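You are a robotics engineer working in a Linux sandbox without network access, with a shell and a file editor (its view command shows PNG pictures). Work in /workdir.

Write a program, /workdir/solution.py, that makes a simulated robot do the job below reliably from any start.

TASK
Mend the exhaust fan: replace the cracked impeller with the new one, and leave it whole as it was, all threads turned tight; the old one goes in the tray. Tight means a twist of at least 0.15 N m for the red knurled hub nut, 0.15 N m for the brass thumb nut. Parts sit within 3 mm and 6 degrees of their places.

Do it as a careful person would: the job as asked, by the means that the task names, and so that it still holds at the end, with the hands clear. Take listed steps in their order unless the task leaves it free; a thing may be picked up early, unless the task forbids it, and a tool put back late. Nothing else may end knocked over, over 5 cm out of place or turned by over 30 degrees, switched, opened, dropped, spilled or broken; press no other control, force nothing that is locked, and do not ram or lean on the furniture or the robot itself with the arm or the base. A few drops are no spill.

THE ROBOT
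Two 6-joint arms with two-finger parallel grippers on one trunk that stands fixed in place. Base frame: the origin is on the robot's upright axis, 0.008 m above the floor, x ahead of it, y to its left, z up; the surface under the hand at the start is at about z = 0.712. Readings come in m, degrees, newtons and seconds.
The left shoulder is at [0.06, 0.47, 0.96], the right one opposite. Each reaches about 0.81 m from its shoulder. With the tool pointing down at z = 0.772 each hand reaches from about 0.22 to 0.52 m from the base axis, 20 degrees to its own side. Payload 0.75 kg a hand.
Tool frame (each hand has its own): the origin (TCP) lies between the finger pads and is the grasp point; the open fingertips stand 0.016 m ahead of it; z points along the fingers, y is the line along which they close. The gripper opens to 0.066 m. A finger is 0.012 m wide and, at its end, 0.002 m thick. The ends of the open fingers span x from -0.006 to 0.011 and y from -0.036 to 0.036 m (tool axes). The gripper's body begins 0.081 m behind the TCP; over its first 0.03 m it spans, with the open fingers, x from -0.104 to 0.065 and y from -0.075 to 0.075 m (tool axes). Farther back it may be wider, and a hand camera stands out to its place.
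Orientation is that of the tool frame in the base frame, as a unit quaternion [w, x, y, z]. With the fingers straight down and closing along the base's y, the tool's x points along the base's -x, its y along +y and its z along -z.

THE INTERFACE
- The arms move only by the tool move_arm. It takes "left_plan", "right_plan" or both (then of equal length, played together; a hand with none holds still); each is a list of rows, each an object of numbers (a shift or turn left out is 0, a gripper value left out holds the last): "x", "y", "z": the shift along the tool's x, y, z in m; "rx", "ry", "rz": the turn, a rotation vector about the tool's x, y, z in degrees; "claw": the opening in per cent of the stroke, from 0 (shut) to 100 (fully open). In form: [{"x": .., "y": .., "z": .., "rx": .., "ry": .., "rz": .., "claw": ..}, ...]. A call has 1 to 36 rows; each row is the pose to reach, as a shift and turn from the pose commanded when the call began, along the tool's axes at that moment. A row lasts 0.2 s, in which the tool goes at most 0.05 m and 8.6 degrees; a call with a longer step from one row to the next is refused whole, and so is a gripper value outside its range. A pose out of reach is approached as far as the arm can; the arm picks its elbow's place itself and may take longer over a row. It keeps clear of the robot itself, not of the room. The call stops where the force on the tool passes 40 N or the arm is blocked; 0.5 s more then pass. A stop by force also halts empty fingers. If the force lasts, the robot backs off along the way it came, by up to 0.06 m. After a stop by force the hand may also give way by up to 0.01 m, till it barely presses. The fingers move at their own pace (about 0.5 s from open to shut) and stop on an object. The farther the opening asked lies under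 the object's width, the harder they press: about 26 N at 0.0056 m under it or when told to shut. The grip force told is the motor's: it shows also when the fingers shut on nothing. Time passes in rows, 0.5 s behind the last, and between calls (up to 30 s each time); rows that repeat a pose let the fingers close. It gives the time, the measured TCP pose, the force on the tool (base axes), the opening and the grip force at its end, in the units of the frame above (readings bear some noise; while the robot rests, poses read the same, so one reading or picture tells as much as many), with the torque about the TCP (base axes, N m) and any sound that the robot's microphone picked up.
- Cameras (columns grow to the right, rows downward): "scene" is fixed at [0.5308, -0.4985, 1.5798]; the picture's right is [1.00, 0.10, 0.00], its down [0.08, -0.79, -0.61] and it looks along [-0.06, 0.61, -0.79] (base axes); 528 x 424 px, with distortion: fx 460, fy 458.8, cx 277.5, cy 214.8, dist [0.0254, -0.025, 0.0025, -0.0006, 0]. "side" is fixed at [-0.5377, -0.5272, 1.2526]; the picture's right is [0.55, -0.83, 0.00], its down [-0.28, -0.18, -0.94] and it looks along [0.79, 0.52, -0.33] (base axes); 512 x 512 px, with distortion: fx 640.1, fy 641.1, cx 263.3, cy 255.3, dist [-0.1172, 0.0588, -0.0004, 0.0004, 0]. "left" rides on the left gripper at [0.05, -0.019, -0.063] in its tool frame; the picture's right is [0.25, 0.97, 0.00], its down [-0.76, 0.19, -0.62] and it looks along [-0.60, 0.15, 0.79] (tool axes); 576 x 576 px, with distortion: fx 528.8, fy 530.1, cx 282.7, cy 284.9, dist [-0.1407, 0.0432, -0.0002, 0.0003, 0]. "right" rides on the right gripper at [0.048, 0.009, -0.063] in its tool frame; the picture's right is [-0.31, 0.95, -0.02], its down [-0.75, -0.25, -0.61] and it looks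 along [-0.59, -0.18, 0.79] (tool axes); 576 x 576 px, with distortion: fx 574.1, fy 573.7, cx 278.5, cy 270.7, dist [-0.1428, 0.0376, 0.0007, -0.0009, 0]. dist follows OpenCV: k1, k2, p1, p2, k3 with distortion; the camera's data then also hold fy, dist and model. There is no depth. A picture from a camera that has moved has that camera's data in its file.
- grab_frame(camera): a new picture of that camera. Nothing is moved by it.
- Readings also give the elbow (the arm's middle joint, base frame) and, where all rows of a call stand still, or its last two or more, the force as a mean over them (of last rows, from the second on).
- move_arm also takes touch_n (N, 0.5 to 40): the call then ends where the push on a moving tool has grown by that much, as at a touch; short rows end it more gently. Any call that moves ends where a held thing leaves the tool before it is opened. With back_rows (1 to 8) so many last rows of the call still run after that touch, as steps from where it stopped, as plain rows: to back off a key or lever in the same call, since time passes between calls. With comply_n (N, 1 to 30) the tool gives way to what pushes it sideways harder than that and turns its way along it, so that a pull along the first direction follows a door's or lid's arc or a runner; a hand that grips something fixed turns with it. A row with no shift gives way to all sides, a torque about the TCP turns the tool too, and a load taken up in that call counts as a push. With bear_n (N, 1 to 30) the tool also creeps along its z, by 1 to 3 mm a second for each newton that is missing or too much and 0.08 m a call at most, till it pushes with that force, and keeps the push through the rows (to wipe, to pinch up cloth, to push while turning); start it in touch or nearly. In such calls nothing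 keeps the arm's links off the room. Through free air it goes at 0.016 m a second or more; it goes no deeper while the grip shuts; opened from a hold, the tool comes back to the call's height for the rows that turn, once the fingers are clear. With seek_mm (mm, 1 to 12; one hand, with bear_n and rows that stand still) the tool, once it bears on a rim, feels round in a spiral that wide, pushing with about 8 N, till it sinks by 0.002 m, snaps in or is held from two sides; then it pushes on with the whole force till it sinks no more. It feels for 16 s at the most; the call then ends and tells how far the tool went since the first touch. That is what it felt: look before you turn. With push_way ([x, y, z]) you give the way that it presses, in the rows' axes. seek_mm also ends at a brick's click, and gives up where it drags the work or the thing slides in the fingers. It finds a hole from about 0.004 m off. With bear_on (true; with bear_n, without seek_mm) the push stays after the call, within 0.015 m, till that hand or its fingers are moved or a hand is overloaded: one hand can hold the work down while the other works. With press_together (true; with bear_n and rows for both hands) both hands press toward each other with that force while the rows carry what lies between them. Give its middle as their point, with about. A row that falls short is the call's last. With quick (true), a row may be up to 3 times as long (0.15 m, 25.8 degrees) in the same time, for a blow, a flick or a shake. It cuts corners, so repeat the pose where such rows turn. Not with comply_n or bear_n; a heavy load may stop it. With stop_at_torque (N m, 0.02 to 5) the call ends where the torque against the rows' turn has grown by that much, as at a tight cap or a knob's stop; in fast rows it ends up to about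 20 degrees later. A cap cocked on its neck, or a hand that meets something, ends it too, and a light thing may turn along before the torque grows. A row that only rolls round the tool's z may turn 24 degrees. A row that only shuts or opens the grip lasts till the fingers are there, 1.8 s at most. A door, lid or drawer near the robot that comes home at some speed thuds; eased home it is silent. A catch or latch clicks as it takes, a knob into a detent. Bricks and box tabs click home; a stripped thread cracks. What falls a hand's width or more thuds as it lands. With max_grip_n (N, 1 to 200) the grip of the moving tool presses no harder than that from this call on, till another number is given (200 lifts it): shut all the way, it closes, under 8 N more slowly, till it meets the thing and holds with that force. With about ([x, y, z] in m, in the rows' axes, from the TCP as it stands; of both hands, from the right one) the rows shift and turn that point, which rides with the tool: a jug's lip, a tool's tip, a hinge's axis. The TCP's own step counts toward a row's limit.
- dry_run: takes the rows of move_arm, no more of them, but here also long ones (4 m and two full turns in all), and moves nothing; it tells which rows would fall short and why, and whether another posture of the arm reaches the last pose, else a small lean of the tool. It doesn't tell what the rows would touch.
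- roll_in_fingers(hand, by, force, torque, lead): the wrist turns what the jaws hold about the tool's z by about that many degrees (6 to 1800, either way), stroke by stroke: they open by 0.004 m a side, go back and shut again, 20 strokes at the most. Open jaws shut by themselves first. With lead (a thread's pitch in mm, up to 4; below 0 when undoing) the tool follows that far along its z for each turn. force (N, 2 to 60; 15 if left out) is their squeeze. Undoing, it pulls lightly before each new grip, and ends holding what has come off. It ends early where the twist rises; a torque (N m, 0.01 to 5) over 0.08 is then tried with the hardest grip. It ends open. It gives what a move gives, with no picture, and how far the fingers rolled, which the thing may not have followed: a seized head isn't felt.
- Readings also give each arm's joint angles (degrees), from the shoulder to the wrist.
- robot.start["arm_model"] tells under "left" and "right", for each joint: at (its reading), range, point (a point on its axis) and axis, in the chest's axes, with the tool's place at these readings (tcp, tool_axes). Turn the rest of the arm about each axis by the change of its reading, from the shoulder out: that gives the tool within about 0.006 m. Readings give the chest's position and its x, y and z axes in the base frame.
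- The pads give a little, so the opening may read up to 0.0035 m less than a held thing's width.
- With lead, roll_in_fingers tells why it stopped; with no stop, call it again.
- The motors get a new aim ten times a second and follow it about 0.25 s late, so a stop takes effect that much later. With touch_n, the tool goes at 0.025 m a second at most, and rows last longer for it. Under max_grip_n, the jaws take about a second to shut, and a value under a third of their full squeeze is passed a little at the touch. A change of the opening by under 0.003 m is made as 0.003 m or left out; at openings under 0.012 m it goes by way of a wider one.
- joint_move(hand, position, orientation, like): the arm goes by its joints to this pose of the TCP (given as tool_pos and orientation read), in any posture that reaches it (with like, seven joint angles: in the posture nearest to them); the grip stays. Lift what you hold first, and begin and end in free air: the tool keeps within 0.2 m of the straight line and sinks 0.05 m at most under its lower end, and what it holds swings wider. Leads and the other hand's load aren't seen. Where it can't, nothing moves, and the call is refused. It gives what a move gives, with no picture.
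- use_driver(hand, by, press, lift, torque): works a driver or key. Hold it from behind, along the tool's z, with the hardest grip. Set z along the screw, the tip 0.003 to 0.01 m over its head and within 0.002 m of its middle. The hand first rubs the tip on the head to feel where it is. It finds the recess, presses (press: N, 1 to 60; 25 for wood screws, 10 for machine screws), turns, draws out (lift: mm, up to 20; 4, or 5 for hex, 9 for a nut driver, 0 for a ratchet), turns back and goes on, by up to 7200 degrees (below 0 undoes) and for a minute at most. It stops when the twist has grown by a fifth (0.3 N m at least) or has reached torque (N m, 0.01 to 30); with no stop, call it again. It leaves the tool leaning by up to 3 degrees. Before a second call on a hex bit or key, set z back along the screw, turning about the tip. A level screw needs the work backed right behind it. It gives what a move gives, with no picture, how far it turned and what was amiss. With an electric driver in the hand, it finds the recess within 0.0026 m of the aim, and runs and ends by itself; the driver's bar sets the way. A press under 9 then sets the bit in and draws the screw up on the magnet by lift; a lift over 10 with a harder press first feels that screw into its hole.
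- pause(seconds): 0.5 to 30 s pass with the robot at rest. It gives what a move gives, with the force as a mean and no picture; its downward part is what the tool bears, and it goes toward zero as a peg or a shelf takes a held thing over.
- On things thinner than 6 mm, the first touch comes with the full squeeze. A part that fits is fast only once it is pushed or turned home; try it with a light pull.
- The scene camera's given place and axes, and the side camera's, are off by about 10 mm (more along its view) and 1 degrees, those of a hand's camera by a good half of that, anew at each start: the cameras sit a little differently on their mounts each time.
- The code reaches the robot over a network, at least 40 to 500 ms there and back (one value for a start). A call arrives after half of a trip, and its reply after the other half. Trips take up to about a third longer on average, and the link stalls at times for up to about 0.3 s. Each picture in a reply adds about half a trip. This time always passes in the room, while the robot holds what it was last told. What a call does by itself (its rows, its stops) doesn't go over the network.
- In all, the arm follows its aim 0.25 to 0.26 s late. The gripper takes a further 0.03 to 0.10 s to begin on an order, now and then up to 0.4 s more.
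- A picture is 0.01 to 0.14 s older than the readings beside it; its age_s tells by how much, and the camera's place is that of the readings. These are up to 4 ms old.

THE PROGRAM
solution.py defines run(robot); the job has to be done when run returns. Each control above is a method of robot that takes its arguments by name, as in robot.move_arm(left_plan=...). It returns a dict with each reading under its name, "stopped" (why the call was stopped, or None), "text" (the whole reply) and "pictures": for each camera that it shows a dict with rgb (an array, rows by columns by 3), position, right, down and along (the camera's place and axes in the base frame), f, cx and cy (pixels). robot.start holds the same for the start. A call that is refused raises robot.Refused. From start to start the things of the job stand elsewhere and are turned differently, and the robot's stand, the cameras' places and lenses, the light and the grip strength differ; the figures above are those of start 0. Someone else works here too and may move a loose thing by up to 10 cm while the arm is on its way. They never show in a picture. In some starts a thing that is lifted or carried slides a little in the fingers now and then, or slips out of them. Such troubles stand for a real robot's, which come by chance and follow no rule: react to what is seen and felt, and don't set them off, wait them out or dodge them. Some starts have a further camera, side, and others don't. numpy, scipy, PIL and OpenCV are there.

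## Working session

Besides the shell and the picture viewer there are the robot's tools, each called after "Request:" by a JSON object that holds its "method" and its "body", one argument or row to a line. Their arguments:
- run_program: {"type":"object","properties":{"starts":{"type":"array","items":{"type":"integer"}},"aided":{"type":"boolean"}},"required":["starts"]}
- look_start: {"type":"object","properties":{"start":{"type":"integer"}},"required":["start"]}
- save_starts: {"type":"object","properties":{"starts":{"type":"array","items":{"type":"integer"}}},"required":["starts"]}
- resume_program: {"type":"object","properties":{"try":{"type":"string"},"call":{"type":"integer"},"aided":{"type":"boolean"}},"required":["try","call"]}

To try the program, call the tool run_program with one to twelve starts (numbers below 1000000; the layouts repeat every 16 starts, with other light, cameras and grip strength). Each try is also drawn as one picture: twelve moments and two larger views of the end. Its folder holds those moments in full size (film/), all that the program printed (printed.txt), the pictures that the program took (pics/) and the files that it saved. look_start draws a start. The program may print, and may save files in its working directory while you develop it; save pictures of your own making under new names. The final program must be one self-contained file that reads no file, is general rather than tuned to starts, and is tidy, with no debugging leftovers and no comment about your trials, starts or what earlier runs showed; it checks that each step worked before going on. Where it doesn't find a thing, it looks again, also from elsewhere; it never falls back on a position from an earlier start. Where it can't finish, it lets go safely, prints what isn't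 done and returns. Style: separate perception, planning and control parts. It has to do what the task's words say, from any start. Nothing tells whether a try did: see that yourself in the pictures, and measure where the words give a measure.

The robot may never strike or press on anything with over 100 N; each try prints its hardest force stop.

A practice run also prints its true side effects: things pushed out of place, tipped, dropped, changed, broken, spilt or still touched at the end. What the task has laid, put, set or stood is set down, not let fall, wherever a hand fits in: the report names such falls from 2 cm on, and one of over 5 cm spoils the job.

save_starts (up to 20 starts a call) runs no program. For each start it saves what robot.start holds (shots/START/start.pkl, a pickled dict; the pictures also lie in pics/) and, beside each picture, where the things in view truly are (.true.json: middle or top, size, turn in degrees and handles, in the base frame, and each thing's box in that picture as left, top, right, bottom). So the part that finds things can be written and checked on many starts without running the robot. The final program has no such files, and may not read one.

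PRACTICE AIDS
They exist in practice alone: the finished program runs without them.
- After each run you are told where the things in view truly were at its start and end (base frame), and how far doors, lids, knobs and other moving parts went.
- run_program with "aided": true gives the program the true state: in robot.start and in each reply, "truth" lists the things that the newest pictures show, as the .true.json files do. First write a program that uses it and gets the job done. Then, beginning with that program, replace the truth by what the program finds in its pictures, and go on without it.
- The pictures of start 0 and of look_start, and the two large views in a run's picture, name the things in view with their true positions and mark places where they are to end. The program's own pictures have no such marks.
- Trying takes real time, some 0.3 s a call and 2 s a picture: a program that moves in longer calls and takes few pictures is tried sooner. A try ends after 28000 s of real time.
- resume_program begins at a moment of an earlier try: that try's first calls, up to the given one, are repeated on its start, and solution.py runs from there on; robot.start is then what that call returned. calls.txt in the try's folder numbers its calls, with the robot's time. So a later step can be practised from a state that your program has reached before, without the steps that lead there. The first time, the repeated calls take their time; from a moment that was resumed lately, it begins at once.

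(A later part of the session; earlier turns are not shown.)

```bash
cd /workdir && ls && ls dev src && wc src/*.py && cat src/c_perception.py
```

```text
dev
pics
runs
shots
solution.py
src
start0
v
dev:
__pycache__
brief.py
build.py
bundle0.py
c.sh
core0.py
ed.py
ex.py
ex2.py
geo.py
hook.py
inject.py
kin0.py
l.sh
lib.py
log.sh
mont.py
smoke.py
st.sh
summ.py
t1.py
t10.py
t11.py
t12.py
t13.py
t14.py
t15.py
t16.py
t17.py
t19.py
t2.py
t20.py
t21.py
t22.py
t23.py
t24.py
t25.py
t26.py
t27.py
t28.py
t29.py
t3.py
t30.py
t31.py
t32.py
t33.py
t34.py
t35.py
t36.py
t37.py
t38.py
t4.py
t40.py
t41.py
t42.py
t43.py
t44.py
t45.py
t46.py
t47.py
t48.py
t5.py
t6.py
t7.py
t8.py
t9.py
tools.py
wrapper.py

src:
__pycache__
a_geometry.py
b_shapes.py
c_perception.py
d_planning.py
e_control.py
f_job.py
  118   423  3351 src/a_geometry.py
  242  1439 10280 src/b_shapes.py
  479  2915 24044 src/c_perception.py
  322  1856 15209 src/d_planning.py
  237  1096 10320 src/e_control.py
  688  3395 30917 src/f_job.py
 2086 11124 94121 total
# ======================================================================================
# Perception
# ======================================================================================

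# `count` edge points of a shape were matched, which is `share` of those in view.
Fit = namedtuple("Fit", "pose covariance share count")
REACHES = (10, 8, 6, 4, 3, 3)

# Tints, as weights on the logarithms of red, green and blue.
BRASS, RED = (0.6, 0.4, -1), (1, -0.7, -0.3)


def spread(shift, tilt, yaw=1e-4, height=None):
    """A covariance for the pose of a thing, from standard deviations in the outer axes."""
    return np.diag([shift, shift, shift if height is None else height, tilt, tilt, yaw]) ** 2


class View:
    """One picture, freed of lens distortion, with the pose of its camera."""

    BORDER = 16
    DIRECTIONS = 16

    def __init__(self, picture):
        self.focal = np.array([picture["f"], picture.get("fy", picture["f"])])
        self.middle = np.array([picture["cx"], picture["cy"]]) + self.BORDER
        raw, straight = np.eye(3), np.eye(3)
        raw[:2] = np.c_[np.diag(self.focal), self.middle - self.BORDER]
        straight[:2] = np.c_[np.diag(self.focal), self.middle]
        rows, columns = picture["rgb"].shape[:2]
        x, y = cv2.initUndistortRectifyMap(
            raw, np.array(picture.get("dist", np.zeros(5)), float), None, straight,
            (columns + 2 * self.BORDER, rows + 2 * self.BORDER), cv2.CV_32F)
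        smooth = cv2.GaussianBlur(np.float32(picture["rgb"]), (0, 0), 0.6)
        self.rgb = cv2.remap(smooth, x, y, cv2.INTER_LINEAR, borderMode=cv2.BORDER_REPLICATE)
        self.free = np.uint8((x > 3) & (x < columns - 4) & (y > 3) & (y < rows - 4))
        self.free[[0, -1]] = self.free[:, [0, -1]] = 0
        left, _, right = np.linalg.svd(np.c_[picture["right"], picture["down"], picture["along"]])
        self.camera = pose_of(picture["position"], left @ right)
        self.maps = {}

    def project(self, points):
        local = carry(inverse(self.camera), points)
        return local[..., :2] / np.maximum(local[..., 2:], 2 * MM) * self.focal + self.middle

    def homogeneous(self, points):
        """Three rows: the points' columns and rows times their depths, and the depths."""
        local = carry(inverse(self.camera), points)
        local[:, :2] = local[:, :2] * self.focal + local[:, 2:] * self.middle
        return np.ascontiguousarray(local.T, np.float32)

    def onto_level(self, pose, height):
        """An upright pose, slid along the line of sight to a given height."""
        eye = self.camera[:3, 3]
        ray = pose[:3, 3] - eye
        return upright(eye + ray * (height - eye[2]) / ray[2], yaw_of(pose))

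    def without(self, hulls, pose, margin=5):
        """The view less what lies behind these convex sets of points."""
        view = copy(self)
        view.free, view.maps = self.free.copy(), {}
        for points in hulls:
            outline = cv2.convexHull(np.int32(np.round(self.project(carry(pose, points)))))
            cv2.fillConvexPoly(view.free, outline, 0)
            cv2.polylines(view.free, [outline], True, 0, 2 * margin)
        return view

    def index(self, pixels):
        """Rows and columns of the pixels; those outside fall on the picture's unused border."""
        whole = np.clip(pixels + 0.5, 0, np.array(self.free.shape[::-1]) - 1).astype(np.int32)
        return whole[..., 1], whole[..., 0]

    def shows(self, pixels):
        return self.free[self.index(pixels)] > 0

    def outline(self, shape, pose):
        """The shape's visible edges: outer points, pixels, normals in the picture and kinds."""
        own, tangents, kinds = shape.seen_from(carry(inverse(pose), self.camera[:3, 3]))
        points = carry(pose, own)
        pixels = self.project(points)
        along = unit(self.project(carry(pose, own + 0.1 * MM * tangents)) - pixels)
        return points, pixels, np.c_[-along[:, 1], along[:, 0]], kinds

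    def nearest_edges(self, pixels, normals, kinds, reach):
        """For each pixel the offset along its normal to the likeliest edge, and its contrast."""
        steps = np.arange(-reach - 3, reach + 3.01, 0.5)
        lines = pixels[:, None] + steps[:, None] * normals[:, None]
        sideways = np.c_[normals[:, 1], -normals[:, 0]][:, None]
        profile = np.mean([cv2.remap(self.rgb, np.float32(lines + k * sideways), None,
                                     cv2.INTER_LINEAR, borderMode=cv2.BORDER_REPLICATE)
                           for k in range(-2, 3)], 0)
        level = profile.mean((1, 2))[:, None] + 20
        jump = profile[:, 8:-4] - profile[:, 4:-8]
        step = np.linalg.norm(jump, axis=2) / level / 1.7
        green = np.log((profile[..., 1] + 12) / (profile[..., 0] + 12))
        response = np.choose(kinds[:, None], [
            step,
            (step / 2 + (green[:, 4:-8] - green[:, 8:-4]).clip(0))
            * (green[:, :-12] - green[:, 12:] > 0.06),
            jump.mean(2).clip(0) / level])
        steps = steps[7:-7]
        before, here, after = response[:, :-2], response[:, 1:-1], response[:, 2:]
        peaks = here * ((here >= before) & (here > after))
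        merit = np.sqrt(peaks) * np.exp(-0.5 * (steps / (0.8 * reach)) ** 2)
        best = np.arange(len(pixels)), merit.argmax(1)
        bend = np.minimum(before[best] - 2 * here[best] + after[best], -1e-9)
        fraction = np.clip(0.5 * (before[best] - after[best]) / bend, -0.5, 0.5)
        return steps[best[1]] + 0.5 * fraction, peaks[best]

    @cached_property
    def gradients(self):
        tones = cv2.GaussianBlur(np.log(self.rgb + 12), (0, 0), 1.0)
        return cv2.Sobel(tones, -1, 1, 0, scale=1 / 8), cv2.Sobel(tones, -1, 0, 1, scale=1 / 8)

    def evidence(self, kind, direction, slack):
        """How much each pixel looks like lying within `slack` of an edge of this kind."""
        if (kind, direction, slack) in self.maps:
            return self.maps[kind, direction, slack]
        cos, sin = around(np.array(direction * 2 * np.pi / self.DIRECTIONS))[:2].tolist()
        across = cv2.addWeighted(self.gradients[0], cos, self.gradients[1], sin, 0)
        along = cv2.addWeighted(self.gradients[0], -sin, self.gradients[1], cos, 0)
        if kind == STEP:
            mix = np.full((1, 3), 280.0)
            strength = (np.sqrt(cv2.transform(across * across, mix))
                        - 1.5 * np.sqrt(cv2.transform(along * along, mix)))
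        else:
            mix = np.array([[33.0, -33, 0]] if kind == GREEN else [[8.0, 8, 8]])
            strength = cv2.transform(across, mix) - 1.5 * abs(cv2.transform(along, mix))
        near = cv2.dilate(np.clip(strength - 0.1, 0, 1) * self.free, disc(slack))
        clutter = 0.12 + 0.6 * cv2.blur(near, (12 * slack,) * 2)
        self.maps[kind, direction, slack] = self.free * (
            cv2.GaussianBlur(near, (0, 0), 0.6 * slack) - clutter)
        return self.maps[kind, direction, slack]


def refine(view, shape, expected, covariance, start=None, reaches=REACHES):
    """Fits the shape's pose to the edges in the picture, weighed against what was expected."""
    pose = expected if start is None else start
    trust = np.linalg.inv(covariance)
    for reach in reaches:
        outline = view.outline(shape, pose)
        points, pixels, normals, kinds = (column[view.shows(outline[1])] for column in outline)
        if len(points) < 6:
            return Fit(expected, covariance, 0.0, 0)
        reach = min(reach, 2 + int(0.17 * outline[1].std(0).sum()))
        offsets, contrast = view.nearest_edges(pixels, normals, kinds, reach)
        slopes = np.stack([((view.project(points + 1e-5 * axis) - pixels) * normals).sum(1) / 1e-5
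                           for axis in np.eye(3)], 1)
        jacobian = np.c_[slopes, np.cross(points - pose[:3, 3], slopes)]
        clarity = np.clip((contrast - 0.02) / 0.06, 0, 1)
        step, pull = np.zeros(6), trust @ gap(pose, expected)
        for width in reach * np.array([1, 0.6, 0.35, 0.25]):
            weighted = jacobian.T * clarity / (1 + ((offsets - jacobian @ step) / width) ** 2) ** 2
            information = weighted @ jacobian + trust
            step = np.linalg.solve(information, weighted @ offsets + pull)
        pose = nudged(pose, step)
    matched = (abs(offsets - jacobian @ step) < 1.2) & (clarity > 0.3)
    return Fit(pose, np.linalg.inv(information), matched.mean(), matched.sum())


def ladder(half, step):
    return np.arange(-round(half / step), round(half / step) + 1) * step


def grid(halves, steps):
    axes = np.meshgrid(*[ladder(half, step) for half, step in zip(halves, steps)])
    return np.stack([axis.ravel() for axis in axes], 1)


def candidates(view, shape, middle, ranges, slack, thinning=1):
    """Scores poses within the ranges (x, y, z, yaw) of the middle one; gives the best few."""
    points = view.outline(shape, middle)[0]
    ray = points.mean(0) - view.camera[:3, 3]
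    pitch = 1.3 * slack * np.linalg.norm(ray) / view.focal[0]
    radius = np.linalg.norm(points - points.mean(0), axis=1).mean()
    lattice = grid(ranges[:3], (pitch, pitch, pitch * max(abs(ray[2]), radius) / radius))
    batches, found = np.array_split(lattice, 1 + len(lattice) // 20000), []
    for yaw, shifts in product(ladder(ranges[3], pitch / radius), batches):
        moves = view.homogeneous(view.camera[:3, 3] + shifts)
        pose = nudged(middle, np.r_[0, 0, 0, 0, 0, yaw])
        points, _, normals, kinds = (column[::thinning] for column in view.outline(shape, pose))
        turns = np.arctan2(normals[:, 1], normals[:, 0]) / (2 * np.pi)
        directions = np.round(turns * view.DIRECTIONS).astype(int)
        directions %= np.where(kinds == STEP, view.DIRECTIONS // 2, view.DIRECTIONS)
        scores = np.zeros(len(shifts), np.float32)
        for kind, direction in set(zip(kinds, directions)):
            alike = points[(kinds == kind) & (directions == direction)]
            x, y, depth = view.homogeneous(alike)[:, :, None] + moves[:, None]
            depth = np.maximum(depth, 2 * MM)
            scores += cv2.remap(view.evidence(kind, direction, slack), x / depth, y / depth,
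                                cv2.INTER_NEAREST).sum(0)
        for _ in range(3):
            best = scores.argmax()
            found.append((scores[best], shifted(pose, shifts[best])))
            scores[np.linalg.norm(shifts - shifts[best], axis=1) < 3 * pitch] = -np.inf
    return found


def foremost(scored, count):
    return [pose for _, pose in sorted(scored, key=lambda one: -one[0])[:count]]


def quality(fit):
    return fit.count * fit.share ** 2


def best_of(fits):
    return max(fits, key=quality, default=Fit(None, None, 0.0, 0))


def most_agreed(fits):
    """Of fits in several views, the one that the others bear out best."""
    def support(fit):
        return quality(fit) + sum(quality(other) for other in fits
                                  if distance(fit.pose, other.pose) < 20 * MM) * 3

    return max(fits, key=support, default=None)


def locate(view, shape, expected, covariance, slack=3):
    """Finds the shape anywhere within 2.5 standard deviations of the expected pose."""
    ranges = 2.5 * np.sqrt(np.diag(covariance))[[0, 1, 2, 5]]
    starts = foremost(candidates(view, shape, expected, ranges, slack), 4)
    return best_of(refine(view, shape, expected, covariance, start) for start in starts)


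def search(view, shape, centre, radius, period, tilt, height):
    """Fits of a shape that lies like the pose `centre`, within `radius` of it, turned any way.

    `tilt` and `height` are the standard deviations of the level that it lies on.
    """
    size = min(0.4 * (view.camera - centre)[2, 3], 2 * radius)
    corners = grid((size / 2, size / 2, 0), [size / 2] * 3)
    ranges = (size / 2, size / 2, 2 * height, period / 2)
    covariance = spread(30 * MM, tilt, 10 * DEG if period else 1e-4, height)
    tiles = [shifted(centre, shift) for shift in grid((radius, radius, 0), [size] * 3)]
    for tile in tiles:
        if view.shows(view.project(tile[:3, 3] + corners)).sum() > 1:
            scored = candidates(view, shape, tile, ranges, 5, 1 + shape.count // 180)
            for start in foremost(scored, 3 if len(tiles) > 1 else 12):
                expected = shifted(start, (centre - start)[2, 3] * UP)
                yield refine(view, shape, expected, covariance, start, (14, 12) + REACHES)


def disc(radius):
    return cv2.getStructuringElement(cv2.MORPH_ELLIPSE, (2 * round(radius) + 1,) * 2)


def patches(view, tint, radius, height):
    """Where on a level a patch of that radius has most of a tint beyond its surroundings."""
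    steps = ladder(1.6 * (view.camera[2, 3] - height), radius / 5)
    points = np.stack(np.meshgrid(*view.camera[:2, 3:] + steps, height), -1)[:, :, 0]
    pixels = np.float32(view.project(points))
    tone = cv2.remap(np.log(view.rgb + 25) @ np.float32(tint), pixels, None, cv2.INTER_LINEAR,
                     borderMode=cv2.BORDER_REPLICATE)
    excess = cv2.morphologyEx(cv2.blur(tone, (3, 3)), cv2.MORPH_TOPHAT, disc(10))
    excess = cv2.GaussianBlur(excess * view.shows(pixels), (0, 0), 2.5)
    peaks = (excess == cv2.dilate(excess, disc(7))) & (excess > 0.28)
    return foremost(zip(excess[peaks], points[peaks]), 4)


def find_mount(view, mount, opening):
    """Corrects where a hand camera sits by where it sees the fingers."""
    view = copy(view)
    view.camera = mount
    fit = locate(view, fingers_shape(opening), np.eye(4), spread(7 * MM, 1e-4))
    return fit._replace(pose=inverse(fit.pose) @ mount)


Sighting = namedtuple("Sighting", "joints camera fit")
Calibration = namedtuple("Calibration", "chain mount size landmark misfit")


def wobble(point, pivot, shift, angle):
    """The covariance of a pose at `point` that is seen from an unsure pose at `pivot`."""
    arm = lever(point[:3, 3] - pivot[:3, 3])
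    return arm @ spread(shift, angle, angle) @ arm.T


def sight(view, joints, shape, pose, rough):
    """A sighting of a landmark whose pose is known well or roughly, if the view shows it."""
    if view.shows(view.outline(shape, pose)[1]).sum() < 150:
        return None
    doubt = (8 * MM, 2.5 * DEG) if rough else (5 * MM, 1 * DEG)
    fit = locate(view, shape, pose, wobble(pose, view.camera, *doubt), 5)
    fit = refine(view, shape, fit.pose, spread(20 * MM, 5 * DEG, 5 * DEG))
    return Sighting(joints, view.camera, fit) if fit.share > 0.65 and fit.count > 120 else None


def calibrate(chain, mount, sightings, landmark, known):
    """Corrects an arm and its camera so that all sightings of an upright landmark agree.

    Unless the landmark is known, its pose and its size are found too.
    """
    freedom = 1e-3 if known else 1
    deviations = np.r_[np.array([1.5, 1.5, 1.5, 3, 2, 3, 0.5, 0.5, 0.5]) * DEG, [6 * MM] * 3,
                       freedom * np.array([0.05, 0.05, 0.05, 0, 0, 10 * DEG, 0.04])]
    whiteners = [np.linalg.inv(np.linalg.cholesky(
        4 * fit.covariance + wobble(fit.pose, camera, 0.6 * MM, 0.15 * DEG)))
        for _, camera, fit in sightings]

    def explain(numbers):
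        offsets, twist, shift, step, growth = np.split(numbers * deviations, [6, 9, 12, 18])
        size, place = 1 + growth[0], nudged(landmark, step)
        arm = chain.corrected(offsets, shift)
        pivot = 0.5 * FINGER_TIP * UP
        seat = pose_of(pivot, turn(twist)) @ shifted(mount, -pivot)
        misfit = []
        for (joints, camera, fit), whitener in zip(sightings, whiteners):
            local = inverse(camera) @ fit.pose
            local[:3, 3] *= size
            misfit.append(whitener @ gap(place, arm.forward(joints)[0] @ seat @ local))
        return Calibration(arm, seat, size, place, np.concatenate(misfit))

    return explain(least_squares(lambda numbers: np.r_[explain(numbers).misfit, numbers],
                                 np.zeros(len(deviations)), loss="soft_l1", f_scale=3).x)


def bare_table(views, points):
    """Which points of a level grid lie on a bare surface: there the views show the same pattern."""
    window = (21, 21)
    patterns = []
    for view in views:
        pixels = np.float32(view.project(points))
        tone = cv2.remap(np.log(cv2.blur(view.rgb, (3, 3)).sum(2) + 30), pixels, None,
                         cv2.INTER_LINEAR)
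        detail = cv2.GaussianBlur(tone, (0, 0), 1) - cv2.GaussianBlur(tone, (0, 0), 3)
        detail /= np.sqrt(cv2.GaussianBlur(detail * detail, (0, 0), 3)) + 1e-3
        patterns.append(detail * view.shows(pixels))
    likeness = np.zeros(points.shape[:2])
    for first, second in combinations(patterns, 2):
        energy = np.maximum(cv2.blur(first * first, window), cv2.blur(second * second, window))
        for shift in product(range(-2, 3), repeat=2):
            common = cv2.blur(first * np.roll(second, shift, (0, 1)), window)
            likeness = np.maximum(likeness, common / (energy + 0.05))
    return likeness > 0.55


class Thing:
    """Something with a shape, a last known pose, and the turn after which it looks the same."""

    def __init__(self, name, shape, period=0.0):
        self.name, self.shape, self.period = name, shape, period
        self.pose = self.tint = None
        self.on_pin = False

    def turned_like(self, pose, yaw):
        """Of the poses that look like the given one, that with its yaw nearest to `yaw`."""
        angle = wrap(yaw - yaw_of(pose))
        if self.period:
            angle -= wrap(angle, self.period)
        return pose @ upright((0, 0, 0), angle)

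    def period_at(self, pose):
        """The turn about the vertical after which it looks the same in that pose; 0 for any."""
        return 2 * np.pi if on_edge(pose) else self.period


class Part(Thing):
    """A part of the fan. It sits on a pin (the shaft or the studs) that ends at `pin` height.

    It is gripped where it is `width` wide, with the fingertips `tips` above its foot. After a
    fall it may lie at one of the `tilts` (degrees). Small parts are spotted by their `tint`.
    """

    def __init__(self, name, shape, scale, seat, pin, width, tips, period=0.0, pitch=0.0,
                 tilts=(0,), tint=None):
        super().__init__(name, shape.placed(scale=scale), period)
        self.seat = upright(scale * np.array(seat, float))
        self.travel = scale * (pin - seat[2])
        self.width, self.tips, self.pitch = scale * width, scale * tips, scale * pitch
        self.tilts, self.tint = np.array(tilts) * DEG, tint
        self.holes = np.zeros((1, 3))
        self.on_pin = True
        self.rise = self.thread = self.engaged = 0.0


class Bench:
    """What is known about the fan, its parts and the tray."""

    def __init__(self, scale):
        self.scale = scale
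        self.fan = Thing("fan", housing_shape().placed(scale=scale), np.pi)
        self.tray = Thing("tray", tray_shape().placed(scale=MM), np.pi / 2)
        self.near_nut, self.far_nut = (
            Part(name, thumb_nut_shape(), scale, (x, 0, 65), STUD_TOP, 26, 7.3, pitch=1,
                 tilts=(0, 45, 90, 180), tint=BRASS)
            for name, x in (("near thumb nut", -POST_OFFSET), ("far thumb nut", POST_OFFSET)))
        self.guard = Part("guard", guard_shape(), scale, (0, 0, 61), STUD_TOP, 32, 40, np.pi)
        self.guard.holes = scale * np.array([(-POST_OFFSET, 0, 0), (POST_OFFSET, 0, 0)])
        self.hub_nut = Part("hub nut", hub_nut_shape(), scale, (0, 0, 72), SHAFT_TOP, 26.6, 2.5,
                            pitch=1.25, tilts=(0, 90, 180), tint=RED)
        self.collar = Part("collar", collar_shape(), scale, (0, 0, 62), SHAFT_TOP, 21, 2.2,
                           tilts=(0, 90), tint=BRASS)
        self.old, self.new = (
            Part(name, impeller_shape(), scale, (0, 0, HUB_SEAT), SHAFT_TOP, 34, 18.5, 72 * DEG)
            for name in ("cracked impeller", "new impeller"))
        self.new.on_pin = False
        self.fasteners = [self.near_nut, self.far_nut, self.guard, self.hub_nut, self.collar]
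        self.parts = self.fasteners + [self.old, self.new]
        self.table = None

    def note(self, thing, pose):
        thing.pose = pose
        for part in self.parts:
            if part.on_pin and thing is self.fan:
                part.pose = self.above_seat(part, part.rise)

    def above_seat(self, part, rise):
        return self.fan.pose @ shifted(part.seat, rise * UP)

    def offset(self, part, pose):
        """How far at most a part's holes are beside their pins, and above their seats."""
        seat = self.above_seat(part, 0)
        gaps = carry(inverse(seat) @ part.turned_like(pose, yaw_of(seat)), part.holes) - part.holes
        return np.linalg.norm(gaps[:, :2], axis=1).max(), gaps[:, 2].max()

    def assembly(self):
        """The fan's shape with the parts that are on it, less the blades, which may turn."""
        shape = housing_shape() + stud_shape().placed((POST_OFFSET, 0, 0)).repeated(2)
        parts = [self.near_nut, self.far_nut, self.guard]
        if not self.guard.on_pin:
            covered = self.old.on_pin or self.new.on_pin
            shape += rim_shape() + shaft_shape()
            shape += hub_shape().placed(HUB_SEAT * UP) if covered else motor_shape()
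            parts = self.fasteners
        return sum((part.shape.placed(part.seat[:3, 3] + part.rise * UP)
                    for part in parts if part.on_pin), shape.placed(scale=self.scale))

    def shape_of(self, thing):
        return self.assembly() if thing is self.fan else thing.shape

    def standing(self, *besides):
        """The things whose places on the table are known."""
        things = [self.fan, self.tray] + [part for part in self.parts if not part.on_pin]
        return [thing for thing in things if thing.pose is not None and thing not in besides]

    def obstacles(self, *besides):
        return [(self.shape_of(thing), thing.pose) for thing in self.standing(*besides)]

    def in_tray(self, pose):
        return abs(carry(inverse(self.tray.pose), pose[:3, 3])[:2]).max() < 30 * MM

    def rests(self, thing, view):
        """How a thing may lie: its tilt and height over the table, and the doubts of both."""
        if thing is self.tray:
            return [(0, 0, 1 * DEG, 0.04 * (view.camera[2, 3] - self.table))]
        if thing is self.fan or thing.pose is None:
            return [(0, 0, 1 * DEG, 3 * MM)]
        if thing.period:
            return [(0, lift, 6 * DEG, 7 * MM) for lift in np.array([3, 35, 65]) * MM]
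        return [(tilt, 0, 2 * DEG, 3 * MM) for tilt in thing.tilts]

    def scan(self, view, thing, near=None):
        """Good fits of a thing, best first: anywhere in the view, or close to a position."""
        others = self.standing(thing, self.tray)
        if thing in self.parts and thing.pose is not None:
            others = [part for part in self.parts if part is not thing]
        for other in others:
            view = view.without(self.shape_of(other).hulls, other.pose)
        eye, radius = view.camera[:3, 3], thing.shape.radius
        if thing.tint:
            return [fit for spot in patches(view, thing.tint, radius, self.table + 9 * MM)
                    if near is None or np.linalg.norm((spot - near)[:2]) < 40 * MM
                    for fit in self.fits_round(view, thing, spot, 1.3 * radius)[:1]]
        area = (eye, 1.6 * (eye[2] - self.table)) if near is None else (near, 50 * MM)
        return self.fits_round(view, thing, *area)

    def fits_round(self, view, thing, centre, radius):
        fits = []
        for tilt, lift, *doubts in self.rests(thing, view):
            pose = thing.shape.laid(np.r_[centre[:2], self.table + lift], turn((0, tilt, 0)))
            fits += search(view, self.shape_of(thing), pose, radius, thing.period_at(pose), *doubts)
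        fits = [fit for fit in fits if fit.share > 0.7 and fit.count > 0.3 * thing.shape.count]
        if thing is self.tray:
            fits = [fit._replace(pose=view.onto_level(fit.pose, self.table)) for fit in fits]
        return sorted(fits, key=quality, reverse=True)
```

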